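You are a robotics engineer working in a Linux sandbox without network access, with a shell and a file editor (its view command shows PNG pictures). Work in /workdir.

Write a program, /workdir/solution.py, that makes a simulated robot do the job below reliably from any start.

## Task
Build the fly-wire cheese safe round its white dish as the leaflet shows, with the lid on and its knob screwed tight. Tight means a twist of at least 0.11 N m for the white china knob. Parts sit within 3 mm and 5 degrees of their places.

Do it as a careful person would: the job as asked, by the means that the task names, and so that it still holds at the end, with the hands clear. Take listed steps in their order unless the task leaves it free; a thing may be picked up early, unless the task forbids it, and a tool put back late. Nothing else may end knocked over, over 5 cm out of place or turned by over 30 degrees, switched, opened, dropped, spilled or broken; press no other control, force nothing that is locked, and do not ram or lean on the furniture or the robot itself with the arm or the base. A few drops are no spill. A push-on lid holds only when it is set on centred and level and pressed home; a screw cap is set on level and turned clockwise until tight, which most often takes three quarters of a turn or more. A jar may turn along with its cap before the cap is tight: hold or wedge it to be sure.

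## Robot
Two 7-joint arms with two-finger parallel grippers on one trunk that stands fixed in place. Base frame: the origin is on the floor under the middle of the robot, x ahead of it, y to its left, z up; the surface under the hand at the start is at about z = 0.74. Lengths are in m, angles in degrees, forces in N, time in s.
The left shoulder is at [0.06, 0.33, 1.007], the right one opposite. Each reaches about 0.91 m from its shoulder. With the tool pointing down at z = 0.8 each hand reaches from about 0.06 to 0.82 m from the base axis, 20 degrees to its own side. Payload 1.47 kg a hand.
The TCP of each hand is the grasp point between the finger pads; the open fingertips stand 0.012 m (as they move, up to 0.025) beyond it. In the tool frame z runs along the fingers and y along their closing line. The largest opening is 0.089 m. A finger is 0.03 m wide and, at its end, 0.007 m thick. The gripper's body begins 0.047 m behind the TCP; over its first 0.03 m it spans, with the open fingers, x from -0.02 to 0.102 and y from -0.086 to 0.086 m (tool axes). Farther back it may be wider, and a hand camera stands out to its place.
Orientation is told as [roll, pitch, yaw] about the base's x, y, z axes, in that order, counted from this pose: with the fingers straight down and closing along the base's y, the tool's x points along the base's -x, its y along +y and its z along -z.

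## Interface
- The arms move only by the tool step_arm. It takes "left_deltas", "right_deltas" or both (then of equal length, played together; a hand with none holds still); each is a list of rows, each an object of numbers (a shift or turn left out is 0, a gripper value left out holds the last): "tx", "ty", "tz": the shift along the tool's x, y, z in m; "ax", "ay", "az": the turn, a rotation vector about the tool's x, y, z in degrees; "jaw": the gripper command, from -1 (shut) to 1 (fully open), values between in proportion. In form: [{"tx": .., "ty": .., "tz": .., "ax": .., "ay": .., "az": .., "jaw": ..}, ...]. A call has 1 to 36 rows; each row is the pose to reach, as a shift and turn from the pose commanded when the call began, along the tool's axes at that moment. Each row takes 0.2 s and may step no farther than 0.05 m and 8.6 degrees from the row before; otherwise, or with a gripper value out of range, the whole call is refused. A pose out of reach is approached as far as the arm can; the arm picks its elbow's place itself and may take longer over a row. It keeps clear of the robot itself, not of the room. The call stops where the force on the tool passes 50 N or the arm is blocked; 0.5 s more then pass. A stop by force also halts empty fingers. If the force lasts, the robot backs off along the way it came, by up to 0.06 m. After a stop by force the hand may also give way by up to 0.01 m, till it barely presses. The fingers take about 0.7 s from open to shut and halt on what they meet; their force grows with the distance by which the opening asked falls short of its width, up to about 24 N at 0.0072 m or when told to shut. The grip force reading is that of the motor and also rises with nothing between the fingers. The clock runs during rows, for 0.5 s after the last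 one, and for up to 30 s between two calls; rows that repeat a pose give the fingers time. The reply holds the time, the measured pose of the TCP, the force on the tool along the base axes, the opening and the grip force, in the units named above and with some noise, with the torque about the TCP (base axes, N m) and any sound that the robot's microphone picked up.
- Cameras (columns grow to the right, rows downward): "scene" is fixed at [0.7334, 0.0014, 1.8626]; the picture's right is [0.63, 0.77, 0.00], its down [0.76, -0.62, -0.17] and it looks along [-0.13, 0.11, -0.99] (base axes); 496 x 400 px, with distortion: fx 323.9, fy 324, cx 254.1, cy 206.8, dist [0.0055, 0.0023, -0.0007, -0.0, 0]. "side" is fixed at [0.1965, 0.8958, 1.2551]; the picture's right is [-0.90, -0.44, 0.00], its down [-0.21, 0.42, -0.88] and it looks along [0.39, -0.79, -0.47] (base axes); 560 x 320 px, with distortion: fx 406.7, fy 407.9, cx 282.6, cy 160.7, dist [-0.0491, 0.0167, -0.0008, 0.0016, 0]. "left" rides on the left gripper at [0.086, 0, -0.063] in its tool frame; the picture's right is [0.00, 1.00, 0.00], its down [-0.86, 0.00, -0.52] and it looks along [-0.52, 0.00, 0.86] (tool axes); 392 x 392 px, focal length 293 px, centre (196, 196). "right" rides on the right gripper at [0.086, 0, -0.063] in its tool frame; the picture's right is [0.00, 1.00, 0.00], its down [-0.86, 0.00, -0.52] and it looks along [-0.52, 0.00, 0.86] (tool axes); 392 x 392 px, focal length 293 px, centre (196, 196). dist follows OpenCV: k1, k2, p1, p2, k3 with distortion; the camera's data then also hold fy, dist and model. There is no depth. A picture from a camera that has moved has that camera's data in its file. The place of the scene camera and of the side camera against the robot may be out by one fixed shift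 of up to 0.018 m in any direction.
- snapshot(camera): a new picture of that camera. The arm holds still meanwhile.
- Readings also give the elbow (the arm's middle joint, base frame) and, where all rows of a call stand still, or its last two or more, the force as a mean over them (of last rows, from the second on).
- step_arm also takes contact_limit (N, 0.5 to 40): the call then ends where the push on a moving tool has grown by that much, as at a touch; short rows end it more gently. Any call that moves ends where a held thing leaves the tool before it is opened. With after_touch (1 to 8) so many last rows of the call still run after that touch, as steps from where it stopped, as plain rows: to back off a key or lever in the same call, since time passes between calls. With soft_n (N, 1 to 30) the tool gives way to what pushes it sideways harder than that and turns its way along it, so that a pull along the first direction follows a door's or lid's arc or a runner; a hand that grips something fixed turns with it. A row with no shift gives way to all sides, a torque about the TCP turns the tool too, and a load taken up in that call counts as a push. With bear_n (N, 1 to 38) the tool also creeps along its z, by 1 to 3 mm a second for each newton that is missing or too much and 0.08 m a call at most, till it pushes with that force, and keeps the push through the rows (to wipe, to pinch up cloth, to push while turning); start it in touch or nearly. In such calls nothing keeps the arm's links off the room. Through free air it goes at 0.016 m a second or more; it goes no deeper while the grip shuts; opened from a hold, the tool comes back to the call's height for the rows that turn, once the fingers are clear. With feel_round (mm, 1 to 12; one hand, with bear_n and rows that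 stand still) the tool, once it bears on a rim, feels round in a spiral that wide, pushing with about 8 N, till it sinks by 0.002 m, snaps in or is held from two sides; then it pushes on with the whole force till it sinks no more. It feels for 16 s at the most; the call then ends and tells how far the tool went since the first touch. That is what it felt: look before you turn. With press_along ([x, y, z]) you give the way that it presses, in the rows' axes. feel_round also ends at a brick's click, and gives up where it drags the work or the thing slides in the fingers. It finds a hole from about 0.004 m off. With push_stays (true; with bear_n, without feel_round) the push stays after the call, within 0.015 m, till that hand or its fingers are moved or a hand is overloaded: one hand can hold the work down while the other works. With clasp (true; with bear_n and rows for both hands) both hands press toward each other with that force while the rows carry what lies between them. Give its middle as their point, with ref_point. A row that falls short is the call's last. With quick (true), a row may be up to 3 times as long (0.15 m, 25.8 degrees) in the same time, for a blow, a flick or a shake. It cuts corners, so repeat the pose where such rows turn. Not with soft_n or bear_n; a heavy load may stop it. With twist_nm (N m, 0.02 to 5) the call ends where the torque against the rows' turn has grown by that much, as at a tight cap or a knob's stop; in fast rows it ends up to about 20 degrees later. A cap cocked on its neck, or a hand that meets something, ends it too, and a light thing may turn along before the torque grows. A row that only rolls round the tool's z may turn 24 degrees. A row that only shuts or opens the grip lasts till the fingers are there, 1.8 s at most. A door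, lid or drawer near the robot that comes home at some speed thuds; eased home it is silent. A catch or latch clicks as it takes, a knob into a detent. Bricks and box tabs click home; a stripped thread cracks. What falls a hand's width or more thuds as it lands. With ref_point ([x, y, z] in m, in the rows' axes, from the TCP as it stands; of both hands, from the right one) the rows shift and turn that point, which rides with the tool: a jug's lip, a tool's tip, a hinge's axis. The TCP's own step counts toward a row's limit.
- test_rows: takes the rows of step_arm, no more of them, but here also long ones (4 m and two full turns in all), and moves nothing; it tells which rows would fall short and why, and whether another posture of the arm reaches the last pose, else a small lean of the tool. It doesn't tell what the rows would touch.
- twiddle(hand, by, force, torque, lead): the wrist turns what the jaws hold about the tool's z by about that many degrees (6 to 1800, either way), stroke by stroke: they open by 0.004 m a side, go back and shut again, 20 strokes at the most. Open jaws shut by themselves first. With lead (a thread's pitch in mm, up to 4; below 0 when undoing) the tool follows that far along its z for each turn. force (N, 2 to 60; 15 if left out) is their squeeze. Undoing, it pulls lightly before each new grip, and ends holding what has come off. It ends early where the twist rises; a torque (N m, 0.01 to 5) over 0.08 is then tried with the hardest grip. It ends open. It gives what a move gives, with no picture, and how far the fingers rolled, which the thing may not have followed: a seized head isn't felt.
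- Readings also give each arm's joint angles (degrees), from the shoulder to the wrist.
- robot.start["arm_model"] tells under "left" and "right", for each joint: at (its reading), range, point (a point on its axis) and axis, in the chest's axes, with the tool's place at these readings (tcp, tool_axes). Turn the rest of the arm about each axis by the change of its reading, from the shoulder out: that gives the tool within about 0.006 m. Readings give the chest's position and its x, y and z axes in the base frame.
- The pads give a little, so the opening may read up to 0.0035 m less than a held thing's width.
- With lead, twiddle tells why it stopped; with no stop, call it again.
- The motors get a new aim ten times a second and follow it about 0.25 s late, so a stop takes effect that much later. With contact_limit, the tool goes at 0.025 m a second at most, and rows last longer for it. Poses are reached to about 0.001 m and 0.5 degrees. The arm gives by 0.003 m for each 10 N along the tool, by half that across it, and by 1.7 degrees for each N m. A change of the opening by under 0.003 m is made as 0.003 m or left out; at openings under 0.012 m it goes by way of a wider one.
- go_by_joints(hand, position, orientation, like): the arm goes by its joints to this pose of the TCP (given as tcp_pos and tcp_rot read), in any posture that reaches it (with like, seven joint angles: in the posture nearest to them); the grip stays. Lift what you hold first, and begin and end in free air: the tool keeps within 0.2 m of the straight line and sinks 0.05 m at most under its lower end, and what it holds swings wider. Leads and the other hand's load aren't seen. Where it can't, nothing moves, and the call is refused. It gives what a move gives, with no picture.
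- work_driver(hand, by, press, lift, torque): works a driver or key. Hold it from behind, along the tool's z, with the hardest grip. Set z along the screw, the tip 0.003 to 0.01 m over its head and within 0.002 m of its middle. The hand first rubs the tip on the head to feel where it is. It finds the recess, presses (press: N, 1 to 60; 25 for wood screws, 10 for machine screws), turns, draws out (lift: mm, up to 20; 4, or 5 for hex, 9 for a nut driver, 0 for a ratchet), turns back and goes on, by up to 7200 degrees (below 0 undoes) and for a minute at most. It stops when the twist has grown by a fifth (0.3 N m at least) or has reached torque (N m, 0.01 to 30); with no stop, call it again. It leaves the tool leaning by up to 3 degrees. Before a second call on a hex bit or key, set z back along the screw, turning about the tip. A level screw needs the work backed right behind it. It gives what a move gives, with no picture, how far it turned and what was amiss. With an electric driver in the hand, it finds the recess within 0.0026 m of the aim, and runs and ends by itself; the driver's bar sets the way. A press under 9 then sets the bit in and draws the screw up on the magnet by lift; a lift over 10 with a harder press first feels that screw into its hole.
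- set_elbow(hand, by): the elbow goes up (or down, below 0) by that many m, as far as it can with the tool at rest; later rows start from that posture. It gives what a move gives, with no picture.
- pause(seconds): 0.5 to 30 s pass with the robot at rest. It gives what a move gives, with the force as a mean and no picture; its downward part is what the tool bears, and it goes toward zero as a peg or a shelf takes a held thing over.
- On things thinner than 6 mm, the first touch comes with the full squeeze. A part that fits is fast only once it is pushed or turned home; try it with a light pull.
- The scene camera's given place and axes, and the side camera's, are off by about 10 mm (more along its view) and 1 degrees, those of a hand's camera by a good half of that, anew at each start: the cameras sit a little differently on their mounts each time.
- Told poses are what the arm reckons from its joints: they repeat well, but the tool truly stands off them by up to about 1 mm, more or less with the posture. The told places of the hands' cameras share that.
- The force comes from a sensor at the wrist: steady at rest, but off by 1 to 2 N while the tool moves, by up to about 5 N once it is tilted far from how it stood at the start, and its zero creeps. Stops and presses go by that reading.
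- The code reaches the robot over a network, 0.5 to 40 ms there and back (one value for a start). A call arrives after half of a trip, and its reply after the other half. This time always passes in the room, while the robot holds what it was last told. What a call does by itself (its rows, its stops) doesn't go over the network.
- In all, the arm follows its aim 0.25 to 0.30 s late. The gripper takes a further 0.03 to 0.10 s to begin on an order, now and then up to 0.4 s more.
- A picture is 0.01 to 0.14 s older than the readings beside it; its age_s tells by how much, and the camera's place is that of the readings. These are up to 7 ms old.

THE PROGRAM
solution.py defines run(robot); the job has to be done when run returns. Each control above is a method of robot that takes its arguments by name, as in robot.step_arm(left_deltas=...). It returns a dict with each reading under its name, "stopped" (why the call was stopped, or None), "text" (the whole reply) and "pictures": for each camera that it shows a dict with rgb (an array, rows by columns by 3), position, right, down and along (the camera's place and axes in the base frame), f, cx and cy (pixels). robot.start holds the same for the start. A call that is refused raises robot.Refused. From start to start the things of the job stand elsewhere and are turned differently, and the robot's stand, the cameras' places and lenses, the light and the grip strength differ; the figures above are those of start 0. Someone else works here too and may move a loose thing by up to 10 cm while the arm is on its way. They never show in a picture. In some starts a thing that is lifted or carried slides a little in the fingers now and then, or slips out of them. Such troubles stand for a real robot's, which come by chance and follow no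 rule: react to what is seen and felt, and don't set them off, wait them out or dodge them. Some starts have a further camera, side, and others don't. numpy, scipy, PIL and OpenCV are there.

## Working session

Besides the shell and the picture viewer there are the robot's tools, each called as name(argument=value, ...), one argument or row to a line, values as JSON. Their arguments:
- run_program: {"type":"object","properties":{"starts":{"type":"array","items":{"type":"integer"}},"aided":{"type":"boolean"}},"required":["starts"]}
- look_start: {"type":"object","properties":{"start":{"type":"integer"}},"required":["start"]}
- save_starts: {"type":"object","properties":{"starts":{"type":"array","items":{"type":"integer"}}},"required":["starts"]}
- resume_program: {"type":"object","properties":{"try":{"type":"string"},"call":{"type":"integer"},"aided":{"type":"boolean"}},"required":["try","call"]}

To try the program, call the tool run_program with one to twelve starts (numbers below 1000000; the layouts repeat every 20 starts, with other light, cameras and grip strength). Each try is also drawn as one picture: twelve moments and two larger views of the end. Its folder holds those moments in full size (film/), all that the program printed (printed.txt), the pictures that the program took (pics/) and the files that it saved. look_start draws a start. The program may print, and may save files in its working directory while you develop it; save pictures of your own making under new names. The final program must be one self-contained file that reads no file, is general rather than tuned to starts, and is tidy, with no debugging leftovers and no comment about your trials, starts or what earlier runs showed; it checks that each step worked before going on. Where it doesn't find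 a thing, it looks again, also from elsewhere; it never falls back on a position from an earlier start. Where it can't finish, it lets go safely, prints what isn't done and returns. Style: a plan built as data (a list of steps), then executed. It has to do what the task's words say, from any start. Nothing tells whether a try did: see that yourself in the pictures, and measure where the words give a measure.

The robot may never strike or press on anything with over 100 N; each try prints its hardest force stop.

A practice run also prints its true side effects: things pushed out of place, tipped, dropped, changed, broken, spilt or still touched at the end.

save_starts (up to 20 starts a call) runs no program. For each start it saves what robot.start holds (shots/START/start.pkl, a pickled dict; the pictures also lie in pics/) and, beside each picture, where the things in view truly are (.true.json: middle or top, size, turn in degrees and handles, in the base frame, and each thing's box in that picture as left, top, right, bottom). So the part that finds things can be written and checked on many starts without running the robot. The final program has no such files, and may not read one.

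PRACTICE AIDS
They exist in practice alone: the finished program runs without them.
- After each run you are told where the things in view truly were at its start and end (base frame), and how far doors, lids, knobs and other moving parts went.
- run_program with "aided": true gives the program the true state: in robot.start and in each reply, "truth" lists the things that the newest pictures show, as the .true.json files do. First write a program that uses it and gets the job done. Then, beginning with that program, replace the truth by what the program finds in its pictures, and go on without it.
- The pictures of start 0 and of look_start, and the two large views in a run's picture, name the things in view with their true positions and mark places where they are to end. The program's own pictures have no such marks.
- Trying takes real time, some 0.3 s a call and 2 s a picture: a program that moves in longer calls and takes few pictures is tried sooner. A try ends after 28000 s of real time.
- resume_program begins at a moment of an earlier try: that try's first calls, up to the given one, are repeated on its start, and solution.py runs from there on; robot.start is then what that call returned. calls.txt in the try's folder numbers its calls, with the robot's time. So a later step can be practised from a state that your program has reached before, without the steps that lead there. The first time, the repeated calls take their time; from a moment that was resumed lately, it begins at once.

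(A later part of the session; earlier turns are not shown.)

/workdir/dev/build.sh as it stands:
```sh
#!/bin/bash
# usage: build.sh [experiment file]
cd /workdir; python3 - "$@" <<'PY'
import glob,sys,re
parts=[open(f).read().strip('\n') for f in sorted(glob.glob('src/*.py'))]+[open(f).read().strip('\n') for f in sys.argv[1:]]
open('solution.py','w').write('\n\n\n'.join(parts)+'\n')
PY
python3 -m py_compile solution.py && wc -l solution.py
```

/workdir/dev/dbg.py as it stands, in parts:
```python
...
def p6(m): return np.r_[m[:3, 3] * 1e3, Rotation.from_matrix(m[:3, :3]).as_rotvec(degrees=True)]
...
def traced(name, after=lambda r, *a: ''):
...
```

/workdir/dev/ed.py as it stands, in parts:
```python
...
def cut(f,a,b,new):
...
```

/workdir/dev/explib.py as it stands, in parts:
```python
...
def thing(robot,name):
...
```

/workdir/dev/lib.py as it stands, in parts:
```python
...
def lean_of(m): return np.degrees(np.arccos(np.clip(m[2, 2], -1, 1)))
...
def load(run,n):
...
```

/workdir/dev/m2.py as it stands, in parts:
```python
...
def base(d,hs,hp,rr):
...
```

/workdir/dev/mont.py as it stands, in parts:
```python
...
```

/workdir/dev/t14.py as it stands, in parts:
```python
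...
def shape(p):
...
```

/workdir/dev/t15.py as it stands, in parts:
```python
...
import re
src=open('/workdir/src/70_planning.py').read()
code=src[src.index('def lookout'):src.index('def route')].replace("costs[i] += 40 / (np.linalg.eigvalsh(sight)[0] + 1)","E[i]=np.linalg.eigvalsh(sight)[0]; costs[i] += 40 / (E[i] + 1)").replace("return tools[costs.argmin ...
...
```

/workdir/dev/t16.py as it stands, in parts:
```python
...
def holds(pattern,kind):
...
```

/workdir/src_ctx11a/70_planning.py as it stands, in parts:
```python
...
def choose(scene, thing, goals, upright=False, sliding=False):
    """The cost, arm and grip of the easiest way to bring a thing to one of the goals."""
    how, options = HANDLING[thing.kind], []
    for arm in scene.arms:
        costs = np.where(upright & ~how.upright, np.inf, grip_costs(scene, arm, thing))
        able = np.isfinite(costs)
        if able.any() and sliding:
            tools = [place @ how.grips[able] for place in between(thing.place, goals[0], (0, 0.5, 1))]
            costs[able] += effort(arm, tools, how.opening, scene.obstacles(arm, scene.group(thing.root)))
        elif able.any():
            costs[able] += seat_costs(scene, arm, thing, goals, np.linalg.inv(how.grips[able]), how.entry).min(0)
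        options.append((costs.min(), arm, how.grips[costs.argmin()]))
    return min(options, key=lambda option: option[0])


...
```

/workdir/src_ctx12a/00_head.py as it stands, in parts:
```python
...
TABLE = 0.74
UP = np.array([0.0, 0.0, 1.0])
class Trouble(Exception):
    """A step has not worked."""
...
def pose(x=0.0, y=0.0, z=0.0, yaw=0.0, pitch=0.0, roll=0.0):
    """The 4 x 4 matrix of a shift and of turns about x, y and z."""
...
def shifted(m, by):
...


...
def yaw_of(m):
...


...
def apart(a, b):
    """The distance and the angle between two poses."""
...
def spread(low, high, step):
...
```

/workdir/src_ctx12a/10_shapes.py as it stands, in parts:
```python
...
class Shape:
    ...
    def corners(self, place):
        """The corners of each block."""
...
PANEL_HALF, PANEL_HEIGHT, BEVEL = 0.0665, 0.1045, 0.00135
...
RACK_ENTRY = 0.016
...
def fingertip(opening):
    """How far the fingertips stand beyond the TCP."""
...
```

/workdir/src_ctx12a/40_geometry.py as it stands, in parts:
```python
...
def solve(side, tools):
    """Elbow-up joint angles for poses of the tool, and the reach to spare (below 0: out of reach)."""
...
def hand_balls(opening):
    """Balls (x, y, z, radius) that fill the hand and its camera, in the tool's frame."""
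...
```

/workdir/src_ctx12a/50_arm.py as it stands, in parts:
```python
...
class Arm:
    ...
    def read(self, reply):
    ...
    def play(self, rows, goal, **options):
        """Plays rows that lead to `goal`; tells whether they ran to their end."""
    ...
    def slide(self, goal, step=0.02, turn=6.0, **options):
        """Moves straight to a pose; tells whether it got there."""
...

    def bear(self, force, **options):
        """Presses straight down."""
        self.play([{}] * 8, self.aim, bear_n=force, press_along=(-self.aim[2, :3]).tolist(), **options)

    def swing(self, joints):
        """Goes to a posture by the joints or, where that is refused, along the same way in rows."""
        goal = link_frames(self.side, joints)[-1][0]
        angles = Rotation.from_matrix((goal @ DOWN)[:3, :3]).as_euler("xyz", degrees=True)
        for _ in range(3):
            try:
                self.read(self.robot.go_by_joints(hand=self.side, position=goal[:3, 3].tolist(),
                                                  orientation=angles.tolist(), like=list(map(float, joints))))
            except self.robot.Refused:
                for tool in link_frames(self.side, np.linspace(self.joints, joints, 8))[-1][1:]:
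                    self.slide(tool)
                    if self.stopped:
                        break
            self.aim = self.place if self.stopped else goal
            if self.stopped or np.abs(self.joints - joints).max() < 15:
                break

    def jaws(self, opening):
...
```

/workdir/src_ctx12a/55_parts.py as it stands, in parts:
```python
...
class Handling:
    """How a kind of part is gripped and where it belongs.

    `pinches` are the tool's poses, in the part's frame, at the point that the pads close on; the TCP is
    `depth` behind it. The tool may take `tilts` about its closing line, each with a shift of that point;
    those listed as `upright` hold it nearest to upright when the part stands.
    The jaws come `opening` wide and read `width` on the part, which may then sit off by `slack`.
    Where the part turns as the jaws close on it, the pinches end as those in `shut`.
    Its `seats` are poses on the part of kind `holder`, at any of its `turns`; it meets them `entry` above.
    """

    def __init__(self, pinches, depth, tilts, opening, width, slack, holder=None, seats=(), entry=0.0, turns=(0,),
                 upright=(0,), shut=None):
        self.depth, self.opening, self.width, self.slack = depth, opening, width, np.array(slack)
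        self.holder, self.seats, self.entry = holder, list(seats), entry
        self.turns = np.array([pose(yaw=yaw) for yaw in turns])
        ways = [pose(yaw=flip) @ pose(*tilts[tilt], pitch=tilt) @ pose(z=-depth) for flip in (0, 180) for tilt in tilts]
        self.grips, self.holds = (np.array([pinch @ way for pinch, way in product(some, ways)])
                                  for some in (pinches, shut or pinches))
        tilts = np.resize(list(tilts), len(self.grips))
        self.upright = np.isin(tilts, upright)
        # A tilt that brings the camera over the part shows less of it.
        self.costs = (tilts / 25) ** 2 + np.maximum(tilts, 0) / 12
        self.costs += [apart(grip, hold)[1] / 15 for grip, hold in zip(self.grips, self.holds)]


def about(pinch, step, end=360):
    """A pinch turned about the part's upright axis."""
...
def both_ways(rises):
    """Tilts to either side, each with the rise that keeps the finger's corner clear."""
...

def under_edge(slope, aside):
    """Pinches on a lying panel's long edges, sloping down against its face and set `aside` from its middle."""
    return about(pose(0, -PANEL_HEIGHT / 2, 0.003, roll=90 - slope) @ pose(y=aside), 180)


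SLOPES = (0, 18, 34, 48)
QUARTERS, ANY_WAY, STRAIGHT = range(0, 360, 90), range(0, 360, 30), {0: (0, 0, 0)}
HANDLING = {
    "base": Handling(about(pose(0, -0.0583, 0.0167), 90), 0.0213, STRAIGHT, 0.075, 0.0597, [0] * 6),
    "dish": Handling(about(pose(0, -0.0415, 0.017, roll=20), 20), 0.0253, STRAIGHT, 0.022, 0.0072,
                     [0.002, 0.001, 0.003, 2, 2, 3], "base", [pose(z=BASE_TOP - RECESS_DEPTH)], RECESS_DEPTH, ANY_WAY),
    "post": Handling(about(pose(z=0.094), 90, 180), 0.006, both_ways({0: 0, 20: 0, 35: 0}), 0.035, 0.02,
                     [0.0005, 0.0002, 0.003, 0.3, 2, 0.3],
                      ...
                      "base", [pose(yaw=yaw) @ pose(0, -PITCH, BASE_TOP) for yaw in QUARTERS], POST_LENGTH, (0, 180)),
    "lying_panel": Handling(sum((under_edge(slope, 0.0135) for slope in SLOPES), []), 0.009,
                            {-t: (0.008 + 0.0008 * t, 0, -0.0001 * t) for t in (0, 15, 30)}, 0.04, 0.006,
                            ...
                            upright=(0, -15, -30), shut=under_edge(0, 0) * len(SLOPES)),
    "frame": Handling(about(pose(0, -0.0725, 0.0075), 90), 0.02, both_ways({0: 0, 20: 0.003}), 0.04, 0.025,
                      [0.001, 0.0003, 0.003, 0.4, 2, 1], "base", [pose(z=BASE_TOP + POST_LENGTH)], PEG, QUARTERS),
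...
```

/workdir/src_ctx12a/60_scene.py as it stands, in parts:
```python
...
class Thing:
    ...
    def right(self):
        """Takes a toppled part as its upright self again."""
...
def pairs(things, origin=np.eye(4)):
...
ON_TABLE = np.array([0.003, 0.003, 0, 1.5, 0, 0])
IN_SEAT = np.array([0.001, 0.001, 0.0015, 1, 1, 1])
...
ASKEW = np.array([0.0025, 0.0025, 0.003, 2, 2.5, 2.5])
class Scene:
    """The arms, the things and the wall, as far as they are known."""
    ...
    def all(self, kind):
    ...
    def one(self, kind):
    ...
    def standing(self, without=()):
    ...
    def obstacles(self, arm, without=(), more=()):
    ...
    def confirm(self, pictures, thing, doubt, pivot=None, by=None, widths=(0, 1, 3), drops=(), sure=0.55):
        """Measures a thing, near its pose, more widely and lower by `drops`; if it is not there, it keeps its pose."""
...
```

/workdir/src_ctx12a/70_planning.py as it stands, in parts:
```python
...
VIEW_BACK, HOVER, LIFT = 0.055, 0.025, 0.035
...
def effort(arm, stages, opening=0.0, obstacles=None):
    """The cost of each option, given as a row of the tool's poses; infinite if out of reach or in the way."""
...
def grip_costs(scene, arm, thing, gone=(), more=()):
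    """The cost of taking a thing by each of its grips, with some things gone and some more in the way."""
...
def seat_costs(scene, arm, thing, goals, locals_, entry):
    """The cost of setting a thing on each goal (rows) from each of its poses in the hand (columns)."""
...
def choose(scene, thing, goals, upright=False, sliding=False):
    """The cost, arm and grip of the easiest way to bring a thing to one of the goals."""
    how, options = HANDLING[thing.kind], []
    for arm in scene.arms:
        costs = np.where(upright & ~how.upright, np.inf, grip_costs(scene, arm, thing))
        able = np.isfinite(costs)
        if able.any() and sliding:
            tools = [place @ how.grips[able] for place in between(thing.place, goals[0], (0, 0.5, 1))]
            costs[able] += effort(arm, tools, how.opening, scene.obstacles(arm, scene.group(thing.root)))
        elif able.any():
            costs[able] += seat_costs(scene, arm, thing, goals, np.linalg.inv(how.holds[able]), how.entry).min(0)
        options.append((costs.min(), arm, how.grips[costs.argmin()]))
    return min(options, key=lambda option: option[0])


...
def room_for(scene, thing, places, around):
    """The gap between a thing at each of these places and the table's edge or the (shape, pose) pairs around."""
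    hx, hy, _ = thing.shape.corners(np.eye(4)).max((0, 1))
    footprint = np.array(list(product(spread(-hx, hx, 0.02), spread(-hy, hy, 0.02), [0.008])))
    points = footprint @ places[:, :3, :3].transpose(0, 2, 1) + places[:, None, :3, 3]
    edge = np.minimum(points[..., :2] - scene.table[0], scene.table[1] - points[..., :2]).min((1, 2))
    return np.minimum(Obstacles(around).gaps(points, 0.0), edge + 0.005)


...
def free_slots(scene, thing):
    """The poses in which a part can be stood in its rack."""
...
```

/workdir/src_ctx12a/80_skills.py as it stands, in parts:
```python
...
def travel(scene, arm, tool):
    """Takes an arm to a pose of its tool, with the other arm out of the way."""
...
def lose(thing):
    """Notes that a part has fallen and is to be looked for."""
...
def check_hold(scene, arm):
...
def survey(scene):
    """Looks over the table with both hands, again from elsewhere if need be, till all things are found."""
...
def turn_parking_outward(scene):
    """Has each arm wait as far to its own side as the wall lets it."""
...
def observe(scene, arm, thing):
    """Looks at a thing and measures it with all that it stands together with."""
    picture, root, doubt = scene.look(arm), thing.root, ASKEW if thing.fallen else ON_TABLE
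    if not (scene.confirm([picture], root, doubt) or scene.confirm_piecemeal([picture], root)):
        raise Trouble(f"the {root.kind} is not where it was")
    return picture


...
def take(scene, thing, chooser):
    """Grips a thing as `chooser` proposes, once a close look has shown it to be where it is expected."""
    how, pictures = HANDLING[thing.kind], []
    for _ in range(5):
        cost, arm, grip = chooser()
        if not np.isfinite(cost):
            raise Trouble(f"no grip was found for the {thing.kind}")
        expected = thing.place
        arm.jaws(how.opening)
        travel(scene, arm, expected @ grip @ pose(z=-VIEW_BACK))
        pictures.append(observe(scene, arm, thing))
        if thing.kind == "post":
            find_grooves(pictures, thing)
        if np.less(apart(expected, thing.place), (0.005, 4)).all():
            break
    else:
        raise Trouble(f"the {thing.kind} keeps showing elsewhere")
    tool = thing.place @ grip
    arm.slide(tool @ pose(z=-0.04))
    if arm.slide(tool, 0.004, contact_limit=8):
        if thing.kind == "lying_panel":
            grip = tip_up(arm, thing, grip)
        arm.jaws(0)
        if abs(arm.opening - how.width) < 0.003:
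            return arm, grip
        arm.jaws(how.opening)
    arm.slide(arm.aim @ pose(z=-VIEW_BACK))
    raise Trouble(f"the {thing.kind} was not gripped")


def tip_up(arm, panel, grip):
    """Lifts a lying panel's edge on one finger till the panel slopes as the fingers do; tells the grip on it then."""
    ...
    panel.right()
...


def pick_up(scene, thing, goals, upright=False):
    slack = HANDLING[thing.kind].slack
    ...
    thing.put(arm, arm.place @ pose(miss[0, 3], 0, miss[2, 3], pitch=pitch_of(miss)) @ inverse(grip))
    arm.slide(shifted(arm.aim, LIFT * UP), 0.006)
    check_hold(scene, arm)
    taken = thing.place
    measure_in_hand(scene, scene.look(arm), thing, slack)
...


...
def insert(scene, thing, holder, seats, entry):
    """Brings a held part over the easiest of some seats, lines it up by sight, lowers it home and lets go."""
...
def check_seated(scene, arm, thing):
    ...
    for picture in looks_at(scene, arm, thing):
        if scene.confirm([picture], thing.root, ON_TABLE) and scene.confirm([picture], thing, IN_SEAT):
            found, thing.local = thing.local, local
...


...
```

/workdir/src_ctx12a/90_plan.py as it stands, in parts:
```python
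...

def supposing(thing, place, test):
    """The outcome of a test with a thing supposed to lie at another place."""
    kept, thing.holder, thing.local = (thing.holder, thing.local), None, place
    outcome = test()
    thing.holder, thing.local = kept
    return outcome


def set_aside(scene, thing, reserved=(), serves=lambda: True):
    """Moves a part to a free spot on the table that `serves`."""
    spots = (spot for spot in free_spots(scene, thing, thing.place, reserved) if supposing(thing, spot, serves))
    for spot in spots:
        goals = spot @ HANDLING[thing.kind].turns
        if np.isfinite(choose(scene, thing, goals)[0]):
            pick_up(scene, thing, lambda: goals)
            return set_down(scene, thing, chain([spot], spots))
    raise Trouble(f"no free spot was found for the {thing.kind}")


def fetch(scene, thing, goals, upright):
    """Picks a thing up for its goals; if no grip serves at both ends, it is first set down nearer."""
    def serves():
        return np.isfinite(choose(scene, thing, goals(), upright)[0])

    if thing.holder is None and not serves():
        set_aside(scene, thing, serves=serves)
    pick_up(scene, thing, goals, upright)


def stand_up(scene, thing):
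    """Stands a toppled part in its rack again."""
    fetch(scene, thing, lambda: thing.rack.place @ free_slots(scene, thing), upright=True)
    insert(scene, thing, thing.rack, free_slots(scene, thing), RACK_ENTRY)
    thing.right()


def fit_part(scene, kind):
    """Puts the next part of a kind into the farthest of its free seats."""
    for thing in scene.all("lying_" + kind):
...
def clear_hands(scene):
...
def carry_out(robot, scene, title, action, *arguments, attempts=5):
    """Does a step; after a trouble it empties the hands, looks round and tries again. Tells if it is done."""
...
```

```bash
cd /workdir; cat dev/ed.py; cat > /tmp/e.py <<'E'
import sys; sys.path.insert(0,'dev')
from ed import *
import re
def rw(f,a,b):
    s=open(f).read(); assert s.count(a)==1,(f,a,s.count(a)); open(f,'w').write(s.replace(a,b))
def between(f,a,b,new=''):
    s=open(f).read(); i=s.index(a); j=s.index(b,i); open(f,'w').write(s[:i]+new+s[j:])
P='src/55_parts.py'
rw(P,"    Where the part turns as the jaws close on it, the pinches end as those in `shut`.\n","")
rw(P,"upright=(0,), shut=None):","upright=(0,)):")
between(P,"        self.grips, self.holds","        tilts = np.resize","        self.grips = np.array([pinch @ way for pinch, way in product(pinches, ways)])\n")
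rw(P,"        self.costs += [apart(grip, hold)[1] / 15 for grip, hold in zip(self.grips, self.holds)]\n","")
between(P,"def under_edge","QUARTERS, ANY_WAY")
between(P,'    "lying_panel": Handling','    "frame": Handling','''    "lying_panel": Handling(about(pose(0, -PANEL_HEIGHT / 2, 0.003, roll=90), 180), 0.009,
                            {0: (0.008, 0, 0), -15: (0.02, 0, 0), -30: (0.045, 0, 0.002), -45: (0.058, 0, 0.006),
                             -60: (0.062, 0, 0.012)}, 0.025, 0.006, [0.002, 0.0002, 0.003, 0.2, 3, 0.2],
                            entry=RACK_ENTRY, turns=(0, 180), upright=(0, -15, -30, -45, -60)),
''')
s=open(P).read()
s+='''# How the shut fingers may bear on the top of a part that lies flat.
PRESSES = Handling(about(np.eye(4), 30, 180), fingertip(0), both_ways({0: 0, 15: 0.004, 30: 0.007}), 0, 0, [0] * 6)
'''
open(P,'w').write(s)
S='src/80_skills.py'
between(S,"def tip_up","def pick_up")
rw(S,'''        if thing.kind == "lying_panel":
            grip = tip_up(arm, thing, grip)
''','')
rw(S,'''    arm.slide(shifted(arm.aim, LIFT * UP), 0.006)
    check_hold(scene, arm)
    taken''','''    if thing.kind == "lying_panel":
        thing.local = thing.local @ pose(yaw=180 * (grip[1, 3] > 0))
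        thing.right()
    arm.slide(shifted(arm.aim, LIFT * UP), 0.006)
    check_hold(scene, arm)
    taken''')
rw(S,"scene.confirm([picture], thing, IN_SEAT):","scene.confirm([picture], thing, IN_SEAT, sure=0.65):")
rw(S,"thing.root, ASKEW if thing.fallen else ON_TABLE","thing.root, ASKEW if thing.fallen or thing.kind != thing.name else ON_TABLE")
s=open(S).read()
s+='''

def drag(scene, thing, serves):
    """Presses on a lying part with the fingertips and draws it to a place that `serves`; then looks where it is."""
    for place in drag_goals(scene, thing):
        if supposing(thing, place, serves):
            cost, arm, press = choose_press(scene, thing, place)
            if np.isfinite(cost):
                break
    else:
        raise Trouble(f"the {thing.name} lies where it can be neither gripped nor drawn out")
    arm.jaws(0)
    travel(scene, arm, shifted(press, VIEW_BACK * UP))
    arm.slide(shifted(press, -0.005 * UP), 0.003, contact_limit=3)
    arm.bear(5)
    arm.bear(5, (place - thing.place)[:3, 3] * (1, 1, 0))
    arm.slide(shifted(arm.aim, VIEW_BACK * UP), 0.01)
    lose(thing)
    survey(scene)
'''
open(S,'w').write(s)
A='src/50_arm.py'
between(A,"    def bear(","    def swing",'''    def bear(self, force, way=(0, 0, 0), **options):
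        """Presses straight down, and meanwhile moves by `way`."""
        shifts = np.linspace(0, way @ self.aim[:3, :3], 37 if np.any(way) else 9)[1:]
        rows = [dict(zip(("tx", "ty", "tz"), shift)) for shift in shifts.tolist()]
        self.play(rows, self.aim, bear_n=force, press_along=(-self.aim[2, :3]).tolist(), **options)

''')
G='src/70_planning.py'
rw(G,"np.linalg.inv(how.holds[able])","np.linalg.inv(how.grips[able])")
rw(G,'''    edge = np.minimum(points[..., :2] - scene.table[0], scene.table[1] - points[..., :2]).min((1, 2))
''','''    borne = places[:, None, :2, 3] if thing.kind == "lying_panel" else points[..., :2]
    edge = np.minimum(borne - scene.table[0], scene.table[1] - borne).min((1, 2))
''')
s=open(G).read()
s+='''

def supposing(thing, place, test):
    """The outcome of a test with a thing supposed to lie at another place."""
    kept, thing.holder, thing.local = (thing.holder, thing.local), None, place
    outcome = test()
    thing.holder, thing.local = kept
    return outcome


def drag_goals(scene, thing):
    """Places to draw a lying part to, over what it lies on: near by for a post, over the table's edge for a panel."""
    start, (near, right), (far, left) = pose(*thing.place[:2, 3], TABLE, yaw_of(thing.place)), *scene.table
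    if thing.kind == "lying_post":
        ends = start[:2, 3] + list(product(spread(-0.12, 0.12, 0.02), repeat=2))
    else:
        ends = [(near + 0.02, y) for y in spread(right + 0.06, left - 0.06, 0.02)]
        ends += [(x, left - 0.02) for x in spread(near + 0.06, far - 0.06, 0.02)]
    around = [pair for pair in pairs(scene.standing([thing])) if room_for(scene, thing, start[None], [pair]) > -0.004]
    shifts = np.c_[ends - start[:2, 3], np.zeros(len(ends))]
    gaps = np.array([np.minimum(*(room_for(scene, thing, np.array([shifted(start, shift + rise * UP) for shift in part]),
                                           around) for rise in (0, 0.02))) for part in np.linspace(0, shifts, 12)])
    costs = np.linalg.norm(shifts, axis=1) / 0.1 + np.maximum(0.04 - gaps[-1], 0) / 0.02
    costs[(gaps < np.minimum(0.005, gaps[0] - 0.002)).any(0)] = np.inf
    return [shifted(start, shifts[i]) for i in np.argsort(costs) if np.isfinite(costs[i])]


def choose_press(scene, thing, place):
    """The cost, arm and pose of the tool for the easiest way to press on a lying part and draw it to a place."""
    top = pose(z=thing.shape.corners(np.eye(4))[..., 2].max())
    tools = pose(*(thing.place @ top)[:3, 3], yaw_of(thing.place)) @ PRESSES.grips
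    stages = [pose(*shift) @ tools for shift in (VIEW_BACK * UP, *np.linspace(0, (place - thing.place)[:3, 3], 4))]
    options = []
    for arm in scene.arms:
        costs = effort(arm, [pose(z=0.005) @ stage for stage in stages], 0, scene.obstacles(arm, [thing])) + PRESSES.costs
        options.append((costs.min(), arm, tools[costs.argmin()]))
    return min(options, key=lambda option: option[0])
'''
open(G,'w').write(s)
L='src/90_plan.py'
between(L,"def supposing","def set_aside")
between(L,"def fetch","def stand_up",'''def fetch(scene, thing, goals, upright):
    """Picks a thing up for its goals; if no grip serves at both ends, it is first moved to a better place."""
    def serves():
        return np.isfinite(choose(scene, thing, goals(), upright)[0])

    if thing.holder is None and not serves():
        out_of_grip = all(np.isinf(grip_costs(scene, arm, thing).min()) for arm in scene.arms)
        if thing.kind == "lying_panel" or (thing.kind == "lying_post" and out_of_grip):
            drag(scene, thing, serves)
        else:
            set_aside(scene, thing, serves=serves)
    pick_up(scene, thing, goals, upright)


''')
E
python3 /tmp/e.py; cat > dev/expQ.py <<'E'
def run(robot):
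    sc = Scene(robot); base = sc.one('base'); rack = sc.one('panel_rack')
    for t, i in [(sc.one('dish'), 0), *zip(sc.all('post'), range(4))]:
        t.holder, t.local, t.seat = base, HANDLING[t.kind].seats[i], i
    p = sc.all('panel')[3]; p.holder, p.local, p.fallen = None, pose(0.6, 0.1, TABLE), True
    for t in sc.all('panel')[:3]: t.holder, t.local = base, HANDLING['panel'].seats[0]
    base.local = pose(0.59, -0.084, TABLE, 5)
    order = sorted(range(4), key=lambda i: -(base.place @ HANDLING['panel'].seats[i])[0, 3])
    for t, i in zip(sc.all('panel')[:3], order): t.local, t.seat = HANDLING['panel'].seats[i], i
    survey(sc)
    print(carry_out(robot, sc, 'panel', fit_part, 'panel', attempts=3)); clear_hands(sc)
_bm = Scene.best_match
def bm(self, p, t):
    r = _bm(self, p, t); m = r[1]; print(f'   match p{p[0].n} {t.kind} {r[0]:.2f}', ((m[:3, 3] - TABLE * UP) * 1e3).round(), round(yaw_of(m)), round(lean_of(m))); return r
Scene.best_match = bm
traced('stand_up'); traced('choose_press', lambda r, sc, t, p: f"{r[0]:.1f} {r[1].side} {p6(r[2])} to {p6(p)}")
E
cat > dev/v.py <<'E'
from lib import *
sc,arm,pic=load('054',7)
sc.table=(np.array([0.39,-0.576]),np.array([0.99,0.44])); sc.wall=-0.59; turn_parking_outward(sc)
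t=sc.all('lying_panel')[0]
goals=lambda: t.rack.place@free_slots(sc,t)
t0=time.time(); G=drag_goals(sc,t); print(len(G),time.time()-t0)
for g in G:
    c=supposing(t,g,lambda: choose(sc,t,goals(),True)); print(g[:2,3],c[0],c[1].side,c[2][:3,3],choose_press(sc,t,g)[0])
E
cd dev; python3 v.py
```

```text
def sub(f,a,b):
    f='/workdir/'+f; s=open(f).read(); assert s.count(a)==1,(f,a,s.count(a)); open(f,'w').write(s.replace(a,b))
def cut(f,a,b,new):
    f='/workdir/'+f; s=open(f).read(); i=s.index(a); j=s.index(b,i) if b else len(s); open(f,'w').write(s[:i]+new+s[j:])
17 0.32517504692077637
[0.63 0.42] inf left [-0.008  -0.0612  0.003 ] 1.4855903974175453
[0.61 0.42] inf left [-0.008  -0.0612  0.003 ] 1.4855903974175453
[0.65 0.42] inf left [-0.008  -0.0612  0.003 ] 1.4855903974175453
[0.67 0.42] inf left [-0.008  -0.0612  0.003 ] 1.4855903974175453
[0.69 0.42] inf left [-0.008  -0.0612  0.003 ] 1.4855903974175453
[0.71 0.42] inf left [-0.008  -0.0612  0.003 ] 1.4855903974175453
[0.73 0.42] inf left [-0.008  -0.0612  0.003 ] 1.5136643186211585
[0.75 0.42] inf left [-0.008  -0.0612  0.003 ] 1.5796460454590577
[0.77 0.42] inf left [-0.008  -0.0612  0.003 ] 1.8091124883294105
[0.79 0.42] inf left [-0.008  -0.0612  0.003 ] 1.8091124883294105
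[0.81 0.42] inf left [-0.008  -0.0612  0.003 ] 2.352670060699932
[0.83 0.42] inf left [-0.008  -0.0612  0.003 ] 3.316004761943906
[0.85 0.42] inf left [-0.008  -0.0612  0.003 ] 3.5300013283834857
[0.87 0.42] inf left [-0.008  -0.0612  0.003 ] inf
[0.89 0.42] inf left [-0.008  -0.0612  0.003 ] inf
[0.91 0.42] inf left [-0.008  -0.0612  0.003 ] inf
[0.93 0.42] inf left [-0.008  -0.0612  0.003 ] inf
```

```bash
cd /workdir/dev; cat >> v.py <<'E'
how=HANDLING['lying_panel']
for g in (G[0],pose(0.55,0.42,TABLE,-102),pose(0.5,0.42,TABLE,-102),pose(0.45,0.42,TABLE,-102),pose(0.41,0.36,TABLE,-102),pose(0.63,0.42,TABLE,-45),pose(0.63,0.42,TABLE,0)):
    t.local=g; a=sc.arms[0]; tools=g@how.grips
    st=[tools@pose(z=-VIEW_BACK),tools,pose(z=LIFT)@tools]
    print(g[:2,3],round(yaw_of(g)),'\n reach',effort(a,st).round(1),'\n gap',(sc.obstacles(a,[t]).gaps(hand_balls(.025)[:,:3]@tools[:,:3,:3].transpose(0,2,1)+tools[:,None,:3,3],hand_balls(.025)[:,3])*1e3).round())
    print(' grip',grip_costs(sc,a,t).round(1))
print('seat',seat_costs(sc,a,t,goals(),np.linalg.inv(how.grips),how.entry).min(0).round(1))
E
python3 v.py | tail -30
```

```text
[0.93 0.42] inf left [-0.008  -0.0612  0.003 ] inf
[0.63 0.42] -102 
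 reach [inf inf 1.6 1.3 1.9 inf inf inf inf inf inf inf inf inf inf inf inf inf inf inf] 
 gap [-27. -14.   5.  17.  22. -38. -60. -60. -60. -60. -60. -60. -60. -60. -60. -60. -49. -14.  -2.   3.]
 grip [inf inf 4.5 4.8 7.6 inf inf inf inf inf inf inf inf inf inf inf inf inf inf inf]
[0.55 0.42] -102 
 reach [inf inf 1.4 1.1 0.8 inf inf inf inf inf inf inf inf inf inf inf inf inf inf inf] 
 gap [-27. -14.   5.  17.  21. -34. -60. -60. -60. -60. -60. -60. -60. -60. -60. -60. -49. -14.  -2.   3.]
 grip [inf inf 4.4 4.6 6.6 inf inf inf inf inf inf inf inf inf inf inf inf inf inf inf]
[0.5  0.42] -102 
 reach [inf 1.8 1.3 1.  0.7 inf inf inf inf 1.8 inf inf inf inf 1.4 inf inf inf inf inf] 
 gap [-22. -14.   5.  17.  21. -34. -39. -38. -43. -43. -60. -60. -60. -60. -60. -60. -49. -14.  -2.   3.]
 grip [inf inf 4.2 4.5 6.5 inf inf inf inf inf inf inf inf inf inf inf inf inf inf inf]
[0.45 0.42] -102 
 reach [inf 1.6 1.1 0.8 0.6 inf inf inf inf 1.8 inf inf inf inf 0.5 inf inf inf inf inf] 
 gap [-15. -14.   5.  17.  21. -15. -14. -14. -15. -22. -60. -60. -60. -60. -60. -60. -49. -14.  -2.   3.]
 grip [inf inf 4.  4.3 6.4 inf inf inf inf inf inf inf inf inf inf inf inf inf inf inf]
[0.41 0.36] -102 
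 reach [2.4 1.8 1.2 0.8 0.6 inf inf inf 1.8 1.3 inf inf inf 2.2 0.3 inf inf inf inf inf] 
 gap [  3.  -2. -10. -14. -14.   6.  10.  11.   8.  -9. -60. -60. -60. -60. -60. -60. -60. -56. -36. -23.]
 grip [inf inf inf inf inf inf inf inf 6.2 inf inf inf inf inf inf inf inf inf inf inf]
[0.63 0.42] -45 
 reach [inf inf inf inf inf inf 1.7 1.3 2.4 inf inf inf inf inf inf inf inf inf inf inf] 
 gap [-60. -60. -60. -45. -26. -60. -60. -60. -60. -60. -21. -22. -34. -60. -60.  -7.   2.  20.  29.  25.]
 grip [inf inf inf inf inf inf inf inf inf inf inf inf inf inf inf inf inf inf inf inf]
[0.63 0.42] 0 
 reach [1.2 1.3 1.6 inf inf 1.9 inf inf inf inf inf inf inf inf inf inf 2.3 1.2 1.5 inf] 
 gap [-60. -60. -60. -60. -60. -60. -60. -60. -60. -60.   8.   5.   1.  -8. -22.   8.   5.   1.  -8. -22.]
 grip [inf inf inf inf inf inf inf inf inf inf inf inf inf inf inf inf 4.1 inf inf inf]
seat [0.  0.5 inf inf inf 0.  0.5 inf inf inf 0.  0.5 inf inf inf 0.  0.5 inf inf inf]
```

```bash
cd /workdir/dev; cat > v.py <<'E'
from lib import *
sc,arm,pic=load('054',7)
sc.table=(np.array([0.39,-0.576]),np.array([0.99,0.44])); sc.wall=-0.59; turn_parking_outward(sc)
t=sc.all('lying_panel')[0]; how=HANDLING['lying_panel']; a=sc.arms[0]
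G=t.rack.place@free_slots(sc,t); print(len(G))
for g in G[:8]:
    tools=g@how.grips[:10]; q,sp=solve('left',tools)
    print(g[:3,3],(sp*1e3).round(),(sc.obstacles(a,[t]).gaps(hand_balls(.025)[:,:3]@tools[:,:3,:3].transpose(0,2,1)+tools[:,None,:3,3],hand_balls(.025)[:,3])*1e3).round())
    print(q[[2,3,7,8]].round(), tools[[2,3],:3,3])
    if g is G[1] or np.allclose(g,G[1]): break
print([(x.kind,x.place[:3,3]) for x in sc.all('panel')])
E
python3 v.py
```

```text
16
[0.6719 0.0666 0.7983] [   59.   131. -1000. -1000. -1000.    44.   -32.  -119.  -189.  -244.] [26. 27. 34. 29. 17. 28. 39. 57. 34. -1.]
[[  25.   23.   -0.  115.  -41.   18. -119.]
 [  25.   22.   -0.  118.  -96.   17.  -66.]
 [  18.   72.   -0.   23.    9.  113.   19.]
 [  17.   75.   -0.   23.   14.  125.   19.]] [[0.6224 0.0703 0.8563]
 [0.6076 0.0705 0.8509]]
[0.672  0.0726 0.7983] [   44.   -32.  -119.  -189.  -244.    59.   131. -1000. -1000. -1000.] [28. 39. 57. 34. -1. 26. 27. 34. 29. 17.]
[[  18.   72.   -0.   23.    9.  113.   19.]
 [  17.   75.   -0.   23.   14.  125.   19.]
 [  25.   23.   -0.  115.  -41.   18. -119.]
 [  25.   22.   -0.  118.  -96.   17.  -66.]] [[0.7214 0.069  0.8563]
 [0.7363 0.0688 0.8509]]
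[('panel', array([ 0.6624, -0.0789,  0.762 ])), ('panel', array([ 0.5974, -0.1572,  0.762 ])), ('panel', array([ 0.5841, -0.0138,  0.762 ]))]
```

```bash
cd /workdir/dev; cat > v.py <<'E'
from lib import *
sc,arm,pic=load('054',9)
rack=sc.one('panel_rack'); print(rack.place); rack.local=rack.local@pose(yaw=90); print(sc.confirm([pic],rack,ON_TABLE),rack.place,yaw_of(rack.place))
R=rack.local
sc,arm,pic=load('054',7); sc.one('panel_rack').local=R
sc.table=(np.array([0.39,-0.576]),np.array([0.99,0.44])); sc.wall=-0.59; turn_parking_outward(sc)
t=sc.all('lying_panel')[0]; how=HANDLING['lying_panel']; a=sc.arms[0]
goals=lambda: t.rack.place@free_slots(sc,t)
print('seat',seat_costs(sc,a,t,goals(),np.linalg.inv(how.grips),how.entry).min(0).round(1))
for yaw in range(-90,90,15):
    out=''
    for x,y in [(x,0.42) for x in np.arange(0.45,0.8,0.03)]+[(0.41,y) for y in (0.36,0.33)]:
        c=supposing(t,pose(x,y,TABLE,yaw),lambda: choose(sc,t,goals(),True)[0]); out+=f'{c:5.1f}'
    print(f'{yaw:4}',out)
E
python3 v.py
```

```text
[[ 0.9999  0.0134  0.      0.6729]
 [-0.0134  0.9999  0.      0.1386]
 [ 0.      0.      1.      0.74  ]
 [ 0.      0.      0.      1.    ]]
True [[ 0.021  -0.9998  0.      0.67  ]
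 [ 0.9998  0.021   0.      0.1343]
 [ 0.      0.      1.      0.74  ]
 [ 0.      0.      0.      1.    ]] 88.79692807349787
seat [0.  0.  0.1 0.5 0.8 0.  0.  0.1 0.5 0.8 0.  0.  0.1 0.5 0.8 0.  0.  0.1 0.5 0.8]
 -90   5.9  6.0  6.1  6.2  6.2  6.3  6.4  6.4  6.5  6.5  6.6  inf  4.1  inf
 -75   inf  inf  inf  inf  inf  inf  inf  inf  inf  inf  inf  inf  4.4  6.4
 -60   7.7  8.8  inf  inf  inf  inf  inf  inf  inf  inf  inf  inf  5.9  8.6
 -45   4.4  5.5  7.3  7.4  7.6  8.6  inf  inf  inf  inf  inf  inf  8.8  inf
 -30   2.1  2.7  3.8  4.5  4.7  5.2  6.4  8.1  8.2  8.5  9.8  inf  4.0  3.8
 -15   1.8  2.3  2.9  3.0  3.1  3.3  4.4  5.9  6.0  6.1  6.9  inf  4.3  4.1
   0   1.7  2.0  2.6  2.6  2.8  3.0  4.1  inf  inf  inf  inf  inf  5.9  6.1
  15   1.9  2.2  2.2  2.3  2.5  3.1  inf  inf  inf  inf  inf  inf  3.9  4.1
  30   2.2  2.2  2.3  2.4  2.6  3.2  inf  inf  inf  inf  inf  inf  3.7  3.8
  45   2.1  2.2  2.3  2.4  2.7  3.8  inf  inf  inf  inf  inf  inf  inf  8.1
  60   2.8  2.9  3.0  3.0  3.1  3.2  3.2  3.3  3.5  4.0  inf  inf  3.8  6.4
  75   3.9  4.0  4.1  4.1  4.2  4.3  4.4  4.4  4.5  4.5  4.5  inf  3.8  4.7
```

```bash
cd /workdir; sed -i "s/    base.local = pose(0.59, -0.084, TABLE, 5)/    base.local = pose(0.59, -0.084, TABLE, 5); rack.local = pose(0.67, 0.1343, TABLE, 88.8)/" dev/expQ.py; dev/build.sh dev/dbg.py dev/expQ.py
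```

```text
1919 solution.py
```

resume_program(
  try="051_start117",
  call=479,
)

```text
start 117: the program ran to its end; ended at 1100 s after 151 calls; force stops 0; side effects: none; picture: runs/059_start117/film.png
truly, at the start (base frame, m): oak safe base middle [0.736, -0.085, 0.751], turned 95.0 degrees; grooved corner post middle [0.454, 0.235, 0.811], turned -64.0 degrees; fly-wire panel middle [0.599, 0.135, 0.798], turned -91.0 degrees; grooved corner post middle [0.477, 0.187, 0.811], turned 26.0 degrees; fly-wire panel middle [0.645, 0.135, 0.798], turned -91.0 degrees; grooved corner post middle [0.5, 0.138, 0.811], turned -64.0 degrees; fly-wire panel middle [0.691, 0.134, 0.798], turned -91.0 degrees; grooved corner post middle [0.524, 0.089, 0.811], turned -154.0 degrees; fly-wire panel middle [0.737, 0.133, 0.798], turned -91.0 degrees; white cheese dish middle [0.707, 0.308, 0.754], turned -102.0 degrees; square top frame middle [0.548, -0.3, 0.747], turned -176.0 degrees; green safe lid middle [0.804, -0.393, 0.759], turned -99.0 degrees; white china knob middle [0.589, -0.491, 0.754], turned 78.0 degrees; post rack middle [0.489, 0.162, 0.751], turned -64.0 degrees; panel rack middle [0.668, 0.134, 0.75], turned -91.0 degrees; living room light switch middle [0.55, -0.637, 1.15], slid to -0.0 (shut 0.0, open 0.003)
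truly, at the end (base frame, m): oak safe base middle [0.59, -0.084, 0.751], turned 95.0 degrees; grooved corner post middle [0.669, -0.149, 0.811], turned 95.0 degrees; fly-wire panel middle [0.662, -0.078, 0.814], turned -85.0 degrees; grooved corner post middle [0.656, -0.006, 0.811], turned -175.0 degrees; fly-wire panel middle [0.598, -0.156, 0.814], turned 5.0 degrees; grooved corner post middle [0.525, -0.163, 0.811], turned 5.0 degrees; fly-wire panel middle [0.619, 0.398, 0.743], turned -101.0 degrees; grooved corner post middle [0.512, -0.019, 0.811], turned -85.0 degrees; fly-wire panel middle [0.584, -0.012, 0.814], turned 6.0 degrees; white cheese dish middle [0.59, -0.084, 0.77], turned -96.0 degrees; square top frame middle [0.548, -0.3, 0.747], turned -176.0 degrees; green safe lid middle [0.804, -0.393, 0.759], turned -99.0 degrees; white china knob middle [0.589, -0.491, 0.754], turned 78.0 degrees; living room light switch middle [0.55, -0.637, 1.15], slid to -0.0 (shut 0.0, open 0.003)
truly, parts that move: living room light switch slides from 0 (shut) to 3 (open) mm: -0 at the start, -0 to -0 on the way, -0 at the end
   match p1 lying_panel 0.00 [600. 100.   0.] 0 0
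   match p1 panel 0.00 [600. 100.   0.] 0 0
   match p1 lying_panel 0.95 [625. 124.  22.] -102 3
   match p7 lying_panel 0.99 [621. 220.  19.] -102 15
panel: no grip was found for the lying_panel
   match p13 lying_panel 0.96 [622. 219.  20.] -102 15
   match p19 lying_panel 0.94 [618. 380.   1.] -102 3
panel: no grip was found for the lying_panel
   match p31 lying_panel 0.98 [619. 399.  -1.] -101 3
panel: no grip was found for the lying_panel
False
```

```bash
cd /workdir; grep -v "^[0-9]* *p[0-9]" runs/059_start117/log.txt | cut -c1-200; grep -n "step_arm" runs/059_start117/calls.txt | sed -n '/ 8[0-9][0-9]\./p' | tail -12
```

```text
796   survey 
796   choose_press 1.3 left [626.1 129.7 795.2 132.  106.6 -17.4] to [ 618.8  416.   740.     0.    -0.  -102.1]
837    stop l stopped in row 21 (left hand): the force on the tool changed by as muc [626.7 129.5 791.9] F [-1.3  0.1  0.8]
840    bear (5,) {} [627.  129.3 791.8] [-0.8  0.2  4.4]
847    bear (5, array([-0. ,  0.3, -0. ])) {} [620.3 422.7 767.2] [-1.4 -1.7  4.1]
880   survey 
880   take RAISED Trouble('no grip was found for the lying_panel')
880   stand_up RAISED Trouble('no grip was found for the lying_panel')
921   survey 
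921   choose_press 0.9 left [623.2 227.  793.2 131.6 107.1 -17.3] to [ 618.8  416.   740.     0.    -0.  -101.7]
948    bear (5,) {} [623.7 227.4 786.1] [-2.   1.   5.3]
956    bear (5, array([-0. ,  0.2, -0. ])) {} [621.5 422.9 771.8] [-0.8 -2.2  5.5]
986   survey 
986   take RAISED Trouble('no grip was found for the lying_panel')
986   stand_up RAISED Trouble('no grip was found for the lying_panel')
1029   survey 
1029   choose_press 0.6 left [618.4 380.2 770.5 139.3 114.    0. ] to [ 618.8  416.   740.     0.    -0.  -101.4]
1044    stop l stopped in row 21 (left hand): the force on the tool changed by as muc [618.4 380.1 768.8] F [-0.3  0.   0.7]
1046    bear (5,) {} [618.8 380.1 768.6] [-2.5 -0.1  5.4]
1054    bear (5, array([0., 0., 0.])) {} [619.  415.3 768.7] [-1.  -1.8  5. ]
1086   survey 
1086   take RAISED Trouble('no grip was found for the lying_panel')
1086   stand_up RAISED Trouble('no grip was found for the lying_panel')
502:502 827.0 s step_arm
505:505 837.4 s step_arm
506:506 839.6 s step_arm
507:507 847.3 s step_arm
508:508 849.0 s step_arm
509:509 850.8 s step_arm
519:519 863.6 s step_arm
530:530 891.7 s step_arm
```

```bash
cd /workdir; cat > /tmp/e.py <<'E'
import sys; sys.path.insert(0,'dev')
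from ed import *
cut('src/50_arm.py',"    def bear(","    def swing",'''    def bear(self, force, way=None, **options):
        """Presses straight down, and meanwhile stands still or moves by `way`."""
        rows = [{}] * 8
        if way is not None:
            shifts = np.linspace(0, way @ self.aim[:3, :3], min(37, 2 + int(np.linalg.norm(way) / 0.012)))
            rows = [dict(zip(("tx", "ty", "tz"), shift)) for shift in shifts[1:].tolist()]
        self.play(rows, self.aim, bear_n=force, press_along=(-self.aim[2, :3]).tolist(), **options)

''')
cut('src/90_plan.py',"    if thing.holder is None and not serves():","    pick_up(scene, thing, goals, upright)",'''    for _ in range(5):
        if thing.holder is not None or serves():
            break
        out_of_grip = all(np.isinf(grip_costs(scene, arm, thing).min()) for arm in scene.arms)
        if thing.kind == "lying_panel" or (thing.kind == "lying_post" and out_of_grip):
            drag(scene, thing, serves)
        else:
            set_aside(scene, thing, serves=serves)
''')
E
python3 /tmp/e.py; dev/build.sh dev/dbg.py dev/expQ.py
```

```text
1923 solution.py
```

resume_program(
  try="051_start117",
  call=479,
)

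```text
start 117: the program ran to its end; ended at 1141 s after 188 calls; force stops 0; side effects: none; picture: runs/060_start117/film.png
truly, at the start (base frame, m): oak safe base middle [0.736, -0.085, 0.751], turned 95.0 degrees; grooved corner post middle [0.454, 0.235, 0.811], turned -64.0 degrees; fly-wire panel middle [0.599, 0.135, 0.798], turned -91.0 degrees; grooved corner post middle [0.477, 0.187, 0.811], turned 26.0 degrees; fly-wire panel middle [0.645, 0.135, 0.798], turned -91.0 degrees; grooved corner post middle [0.5, 0.138, 0.811], turned -64.0 degrees; fly-wire panel middle [0.691, 0.134, 0.798], turned -91.0 degrees; grooved corner post middle [0.524, 0.089, 0.811], turned -154.0 degrees; fly-wire panel middle [0.737, 0.133, 0.798], turned -91.0 degrees; white cheese dish middle [0.707, 0.308, 0.754], turned -102.0 degrees; square top frame middle [0.548, -0.3, 0.747], turned -176.0 degrees; green safe lid middle [0.804, -0.393, 0.759], turned -99.0 degrees; white china knob middle [0.589, -0.491, 0.754], turned 78.0 degrees; post rack middle [0.489, 0.162, 0.751], turned -64.0 degrees; panel rack middle [0.668, 0.134, 0.75], turned -91.0 degrees; living room light switch middle [0.55, -0.637, 1.15], slid to -0.0 (shut 0.0, open 0.003)
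truly, at the end (base frame, m): oak safe base middle [0.59, -0.084, 0.751], turned 95.0 degrees; grooved corner post middle [0.669, -0.149, 0.811], turned 95.0 degrees; fly-wire panel middle [0.662, -0.078, 0.814], turned -85.0 degrees; grooved corner post middle [0.656, -0.006, 0.811], turned -175.0 degrees; fly-wire panel middle [0.598, -0.156, 0.814], turned 5.0 degrees; grooved corner post middle [0.526, -0.163, 0.811], turned 5.0 degrees; fly-wire panel middle [0.519, -0.092, 0.814], turned -85.0 degrees; grooved corner post middle [0.512, -0.019, 0.811], turned -84.0 degrees; fly-wire panel middle [0.584, -0.012, 0.814], turned 6.0 degrees; white cheese dish middle [0.59, -0.084, 0.77], turned -96.0 degrees; square top frame middle [0.548, -0.3, 0.747], turned -176.0 degrees; green safe lid middle [0.804, -0.393, 0.759], turned -99.0 degrees; white china knob middle [0.589, -0.491, 0.754], turned 78.0 degrees; living room light switch middle [0.55, -0.637, 1.15], slid to -0.0 (shut 0.0, open 0.003)
truly, parts that move: living room light switch slides from 0 (shut) to 3 (open) mm: -0 at the start, -0 to -0 on the way, -0 at the end
   match p1 lying_panel 0.00 [600. 100.   0.] 0 0
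   match p1 panel 0.00 [600. 100.   0.] 0 0
   match p1 lying_panel 0.97 [624. 124.  20.] -102 3
   match p7 lying_panel 1.00 [622. 215.  20.] -105 15
   match p13 lying_panel 0.96 [621. 242.  16.] -101 12
   match p19 lying_panel 1.00 [620. 354.  -0.] -98 2
   match p25 lying_panel 0.97 [619. 418.  -1.] -98 2
True
```

```bash
cd /workdir; grep -v "^[0-9]* *p[0-9]" runs/060_start117/log.txt | cut -c1-200
```

```text
797   survey 
797   choose_press 1.3 left [625.9 129.6 793.6 132.  106.6 -17.4] to [ 618.8  420.   740.     0.    -0.  -102.2]
839    stop l stopped in row 21 (left hand): the force on the tool changed by as muc [625.9 129.6 792. ] F [-1.2  0.   0.9]
841    bear (5,) {} [626.4 129.5 791.8] [-2.9  0.6  5.2]
846    bear (5, array([-0. ,  0.3, -0. ])) {} [620.9 425.8 767.4] [-0.8 -3.   5.4]
877   survey 
877   choose_press 0.9 left [623.8 222.4 793.3 134.7 103.6 -17.7] to [ 618.8  420.   740.     0.    -0.  -104.9]
903    bear (5,) {} [624.7 222.6 786.9] [-2.3  0.9  4.9]
908    bear (5, array([-0. ,  0.2, -0. ])) {} [621.  425.9 767.6] [-1.  -3.8  6.8]
938   survey 
938   choose_press 0.6 left [621.1 243.5 786.1 139.  114.3   0. ] to [ 618.8  420.   740.     0.    -0.  -101.2]
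960    stop l stopped in row 20 (left hand): the force on the tool changed by as muc [621.4 243.4 785.4] F [-0.4  0.2  1. ]
963    bear (5,) {} [621.9 243.5 785.1] [-1.1 -0.2  4.7]
966    bear (5, array([-0. ,  0.2, -0. ])) {} [619.9 421.3 770.2] [-0.6 -1.4  5.4]
996   survey 
996   choose_press 0.6 left [619.8 354.  770.5 135.9 118.1   0. ] to [618.8 420.  740.    0.   -0.  -98. ]
1019    stop l stopped in row 20 (left hand): the force on the tool changed by as muc [620.2 354.  769. ] F [-0.4  0.   0.8]
1021    bear (5,) {} [620.6 354.  768.9] [-1.6  0.6  5.4]
1023    bear (5, array([-0. ,  0.1,  0. ])) {} [620.1 418.4 768.8] [-0.4 -1.5  4.4]
1053   survey 
1077   take lying_panel left tilt 90 w=6.1 at [620.3 417.9] q=[-47.  62.   4.  95.  80.  91. -67.]
1080   measure_in_hand panel True p32 [  27.5    0.   117.1   -0.  -134.8    0. ]
1087   measure_in_hand panel True p33 [  27.7    0.1  117.    -0.  -134.7    0.1]
1091   measure_in_hand panel True p34 [  27.7    0.1  117.    -0.  -134.6    0.1]
1094    stop l stopped in row 6 (left hand): the force on the tool changed by as much [737.7 196.8 862. ] F [-2.7  0.6  0. ]
1096    stop l stopped in row 4 (left hand): the force on the tool changed by as much [738.  197.3 848.5] F [-2.9  0.5  0.7]
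1096   lower above 0.8 err [-0.5  0.2  0.8  0.1 -0.1 -0.2] F [-2.9  0.5  0.7]
1100   insert 
1100   stand_up 
1109   take panel left tilt 15 w=5.5 at [736.8 132.6] q=[11. 53. -1. 59. 17. 67. 92.]
1112   measure_in_hand panel True p36 [   5.    -0.1  102.4    0.4 -165.4    0.2]
1118   measure_in_hand panel True p37 [   4.9   -0.2  102.4    0.3 -165.4    0. ]
1123   measure_in_hand panel True p38 [   6.4   -0.2  102.9    0.  -164.6   -0. ]
1132    stop l stopped in row 26 (left hand): the force on the tool changed by as muc [516.7 -70.1 863.9] F [-1.5  0.2  0.8]
1132   lower above 1.6 err [ 0.6  1.   1.6  0.2 -0.3 -0.1] F [-1.5  0.2  0.8]
1135   insert 
1136   check_seated 
```

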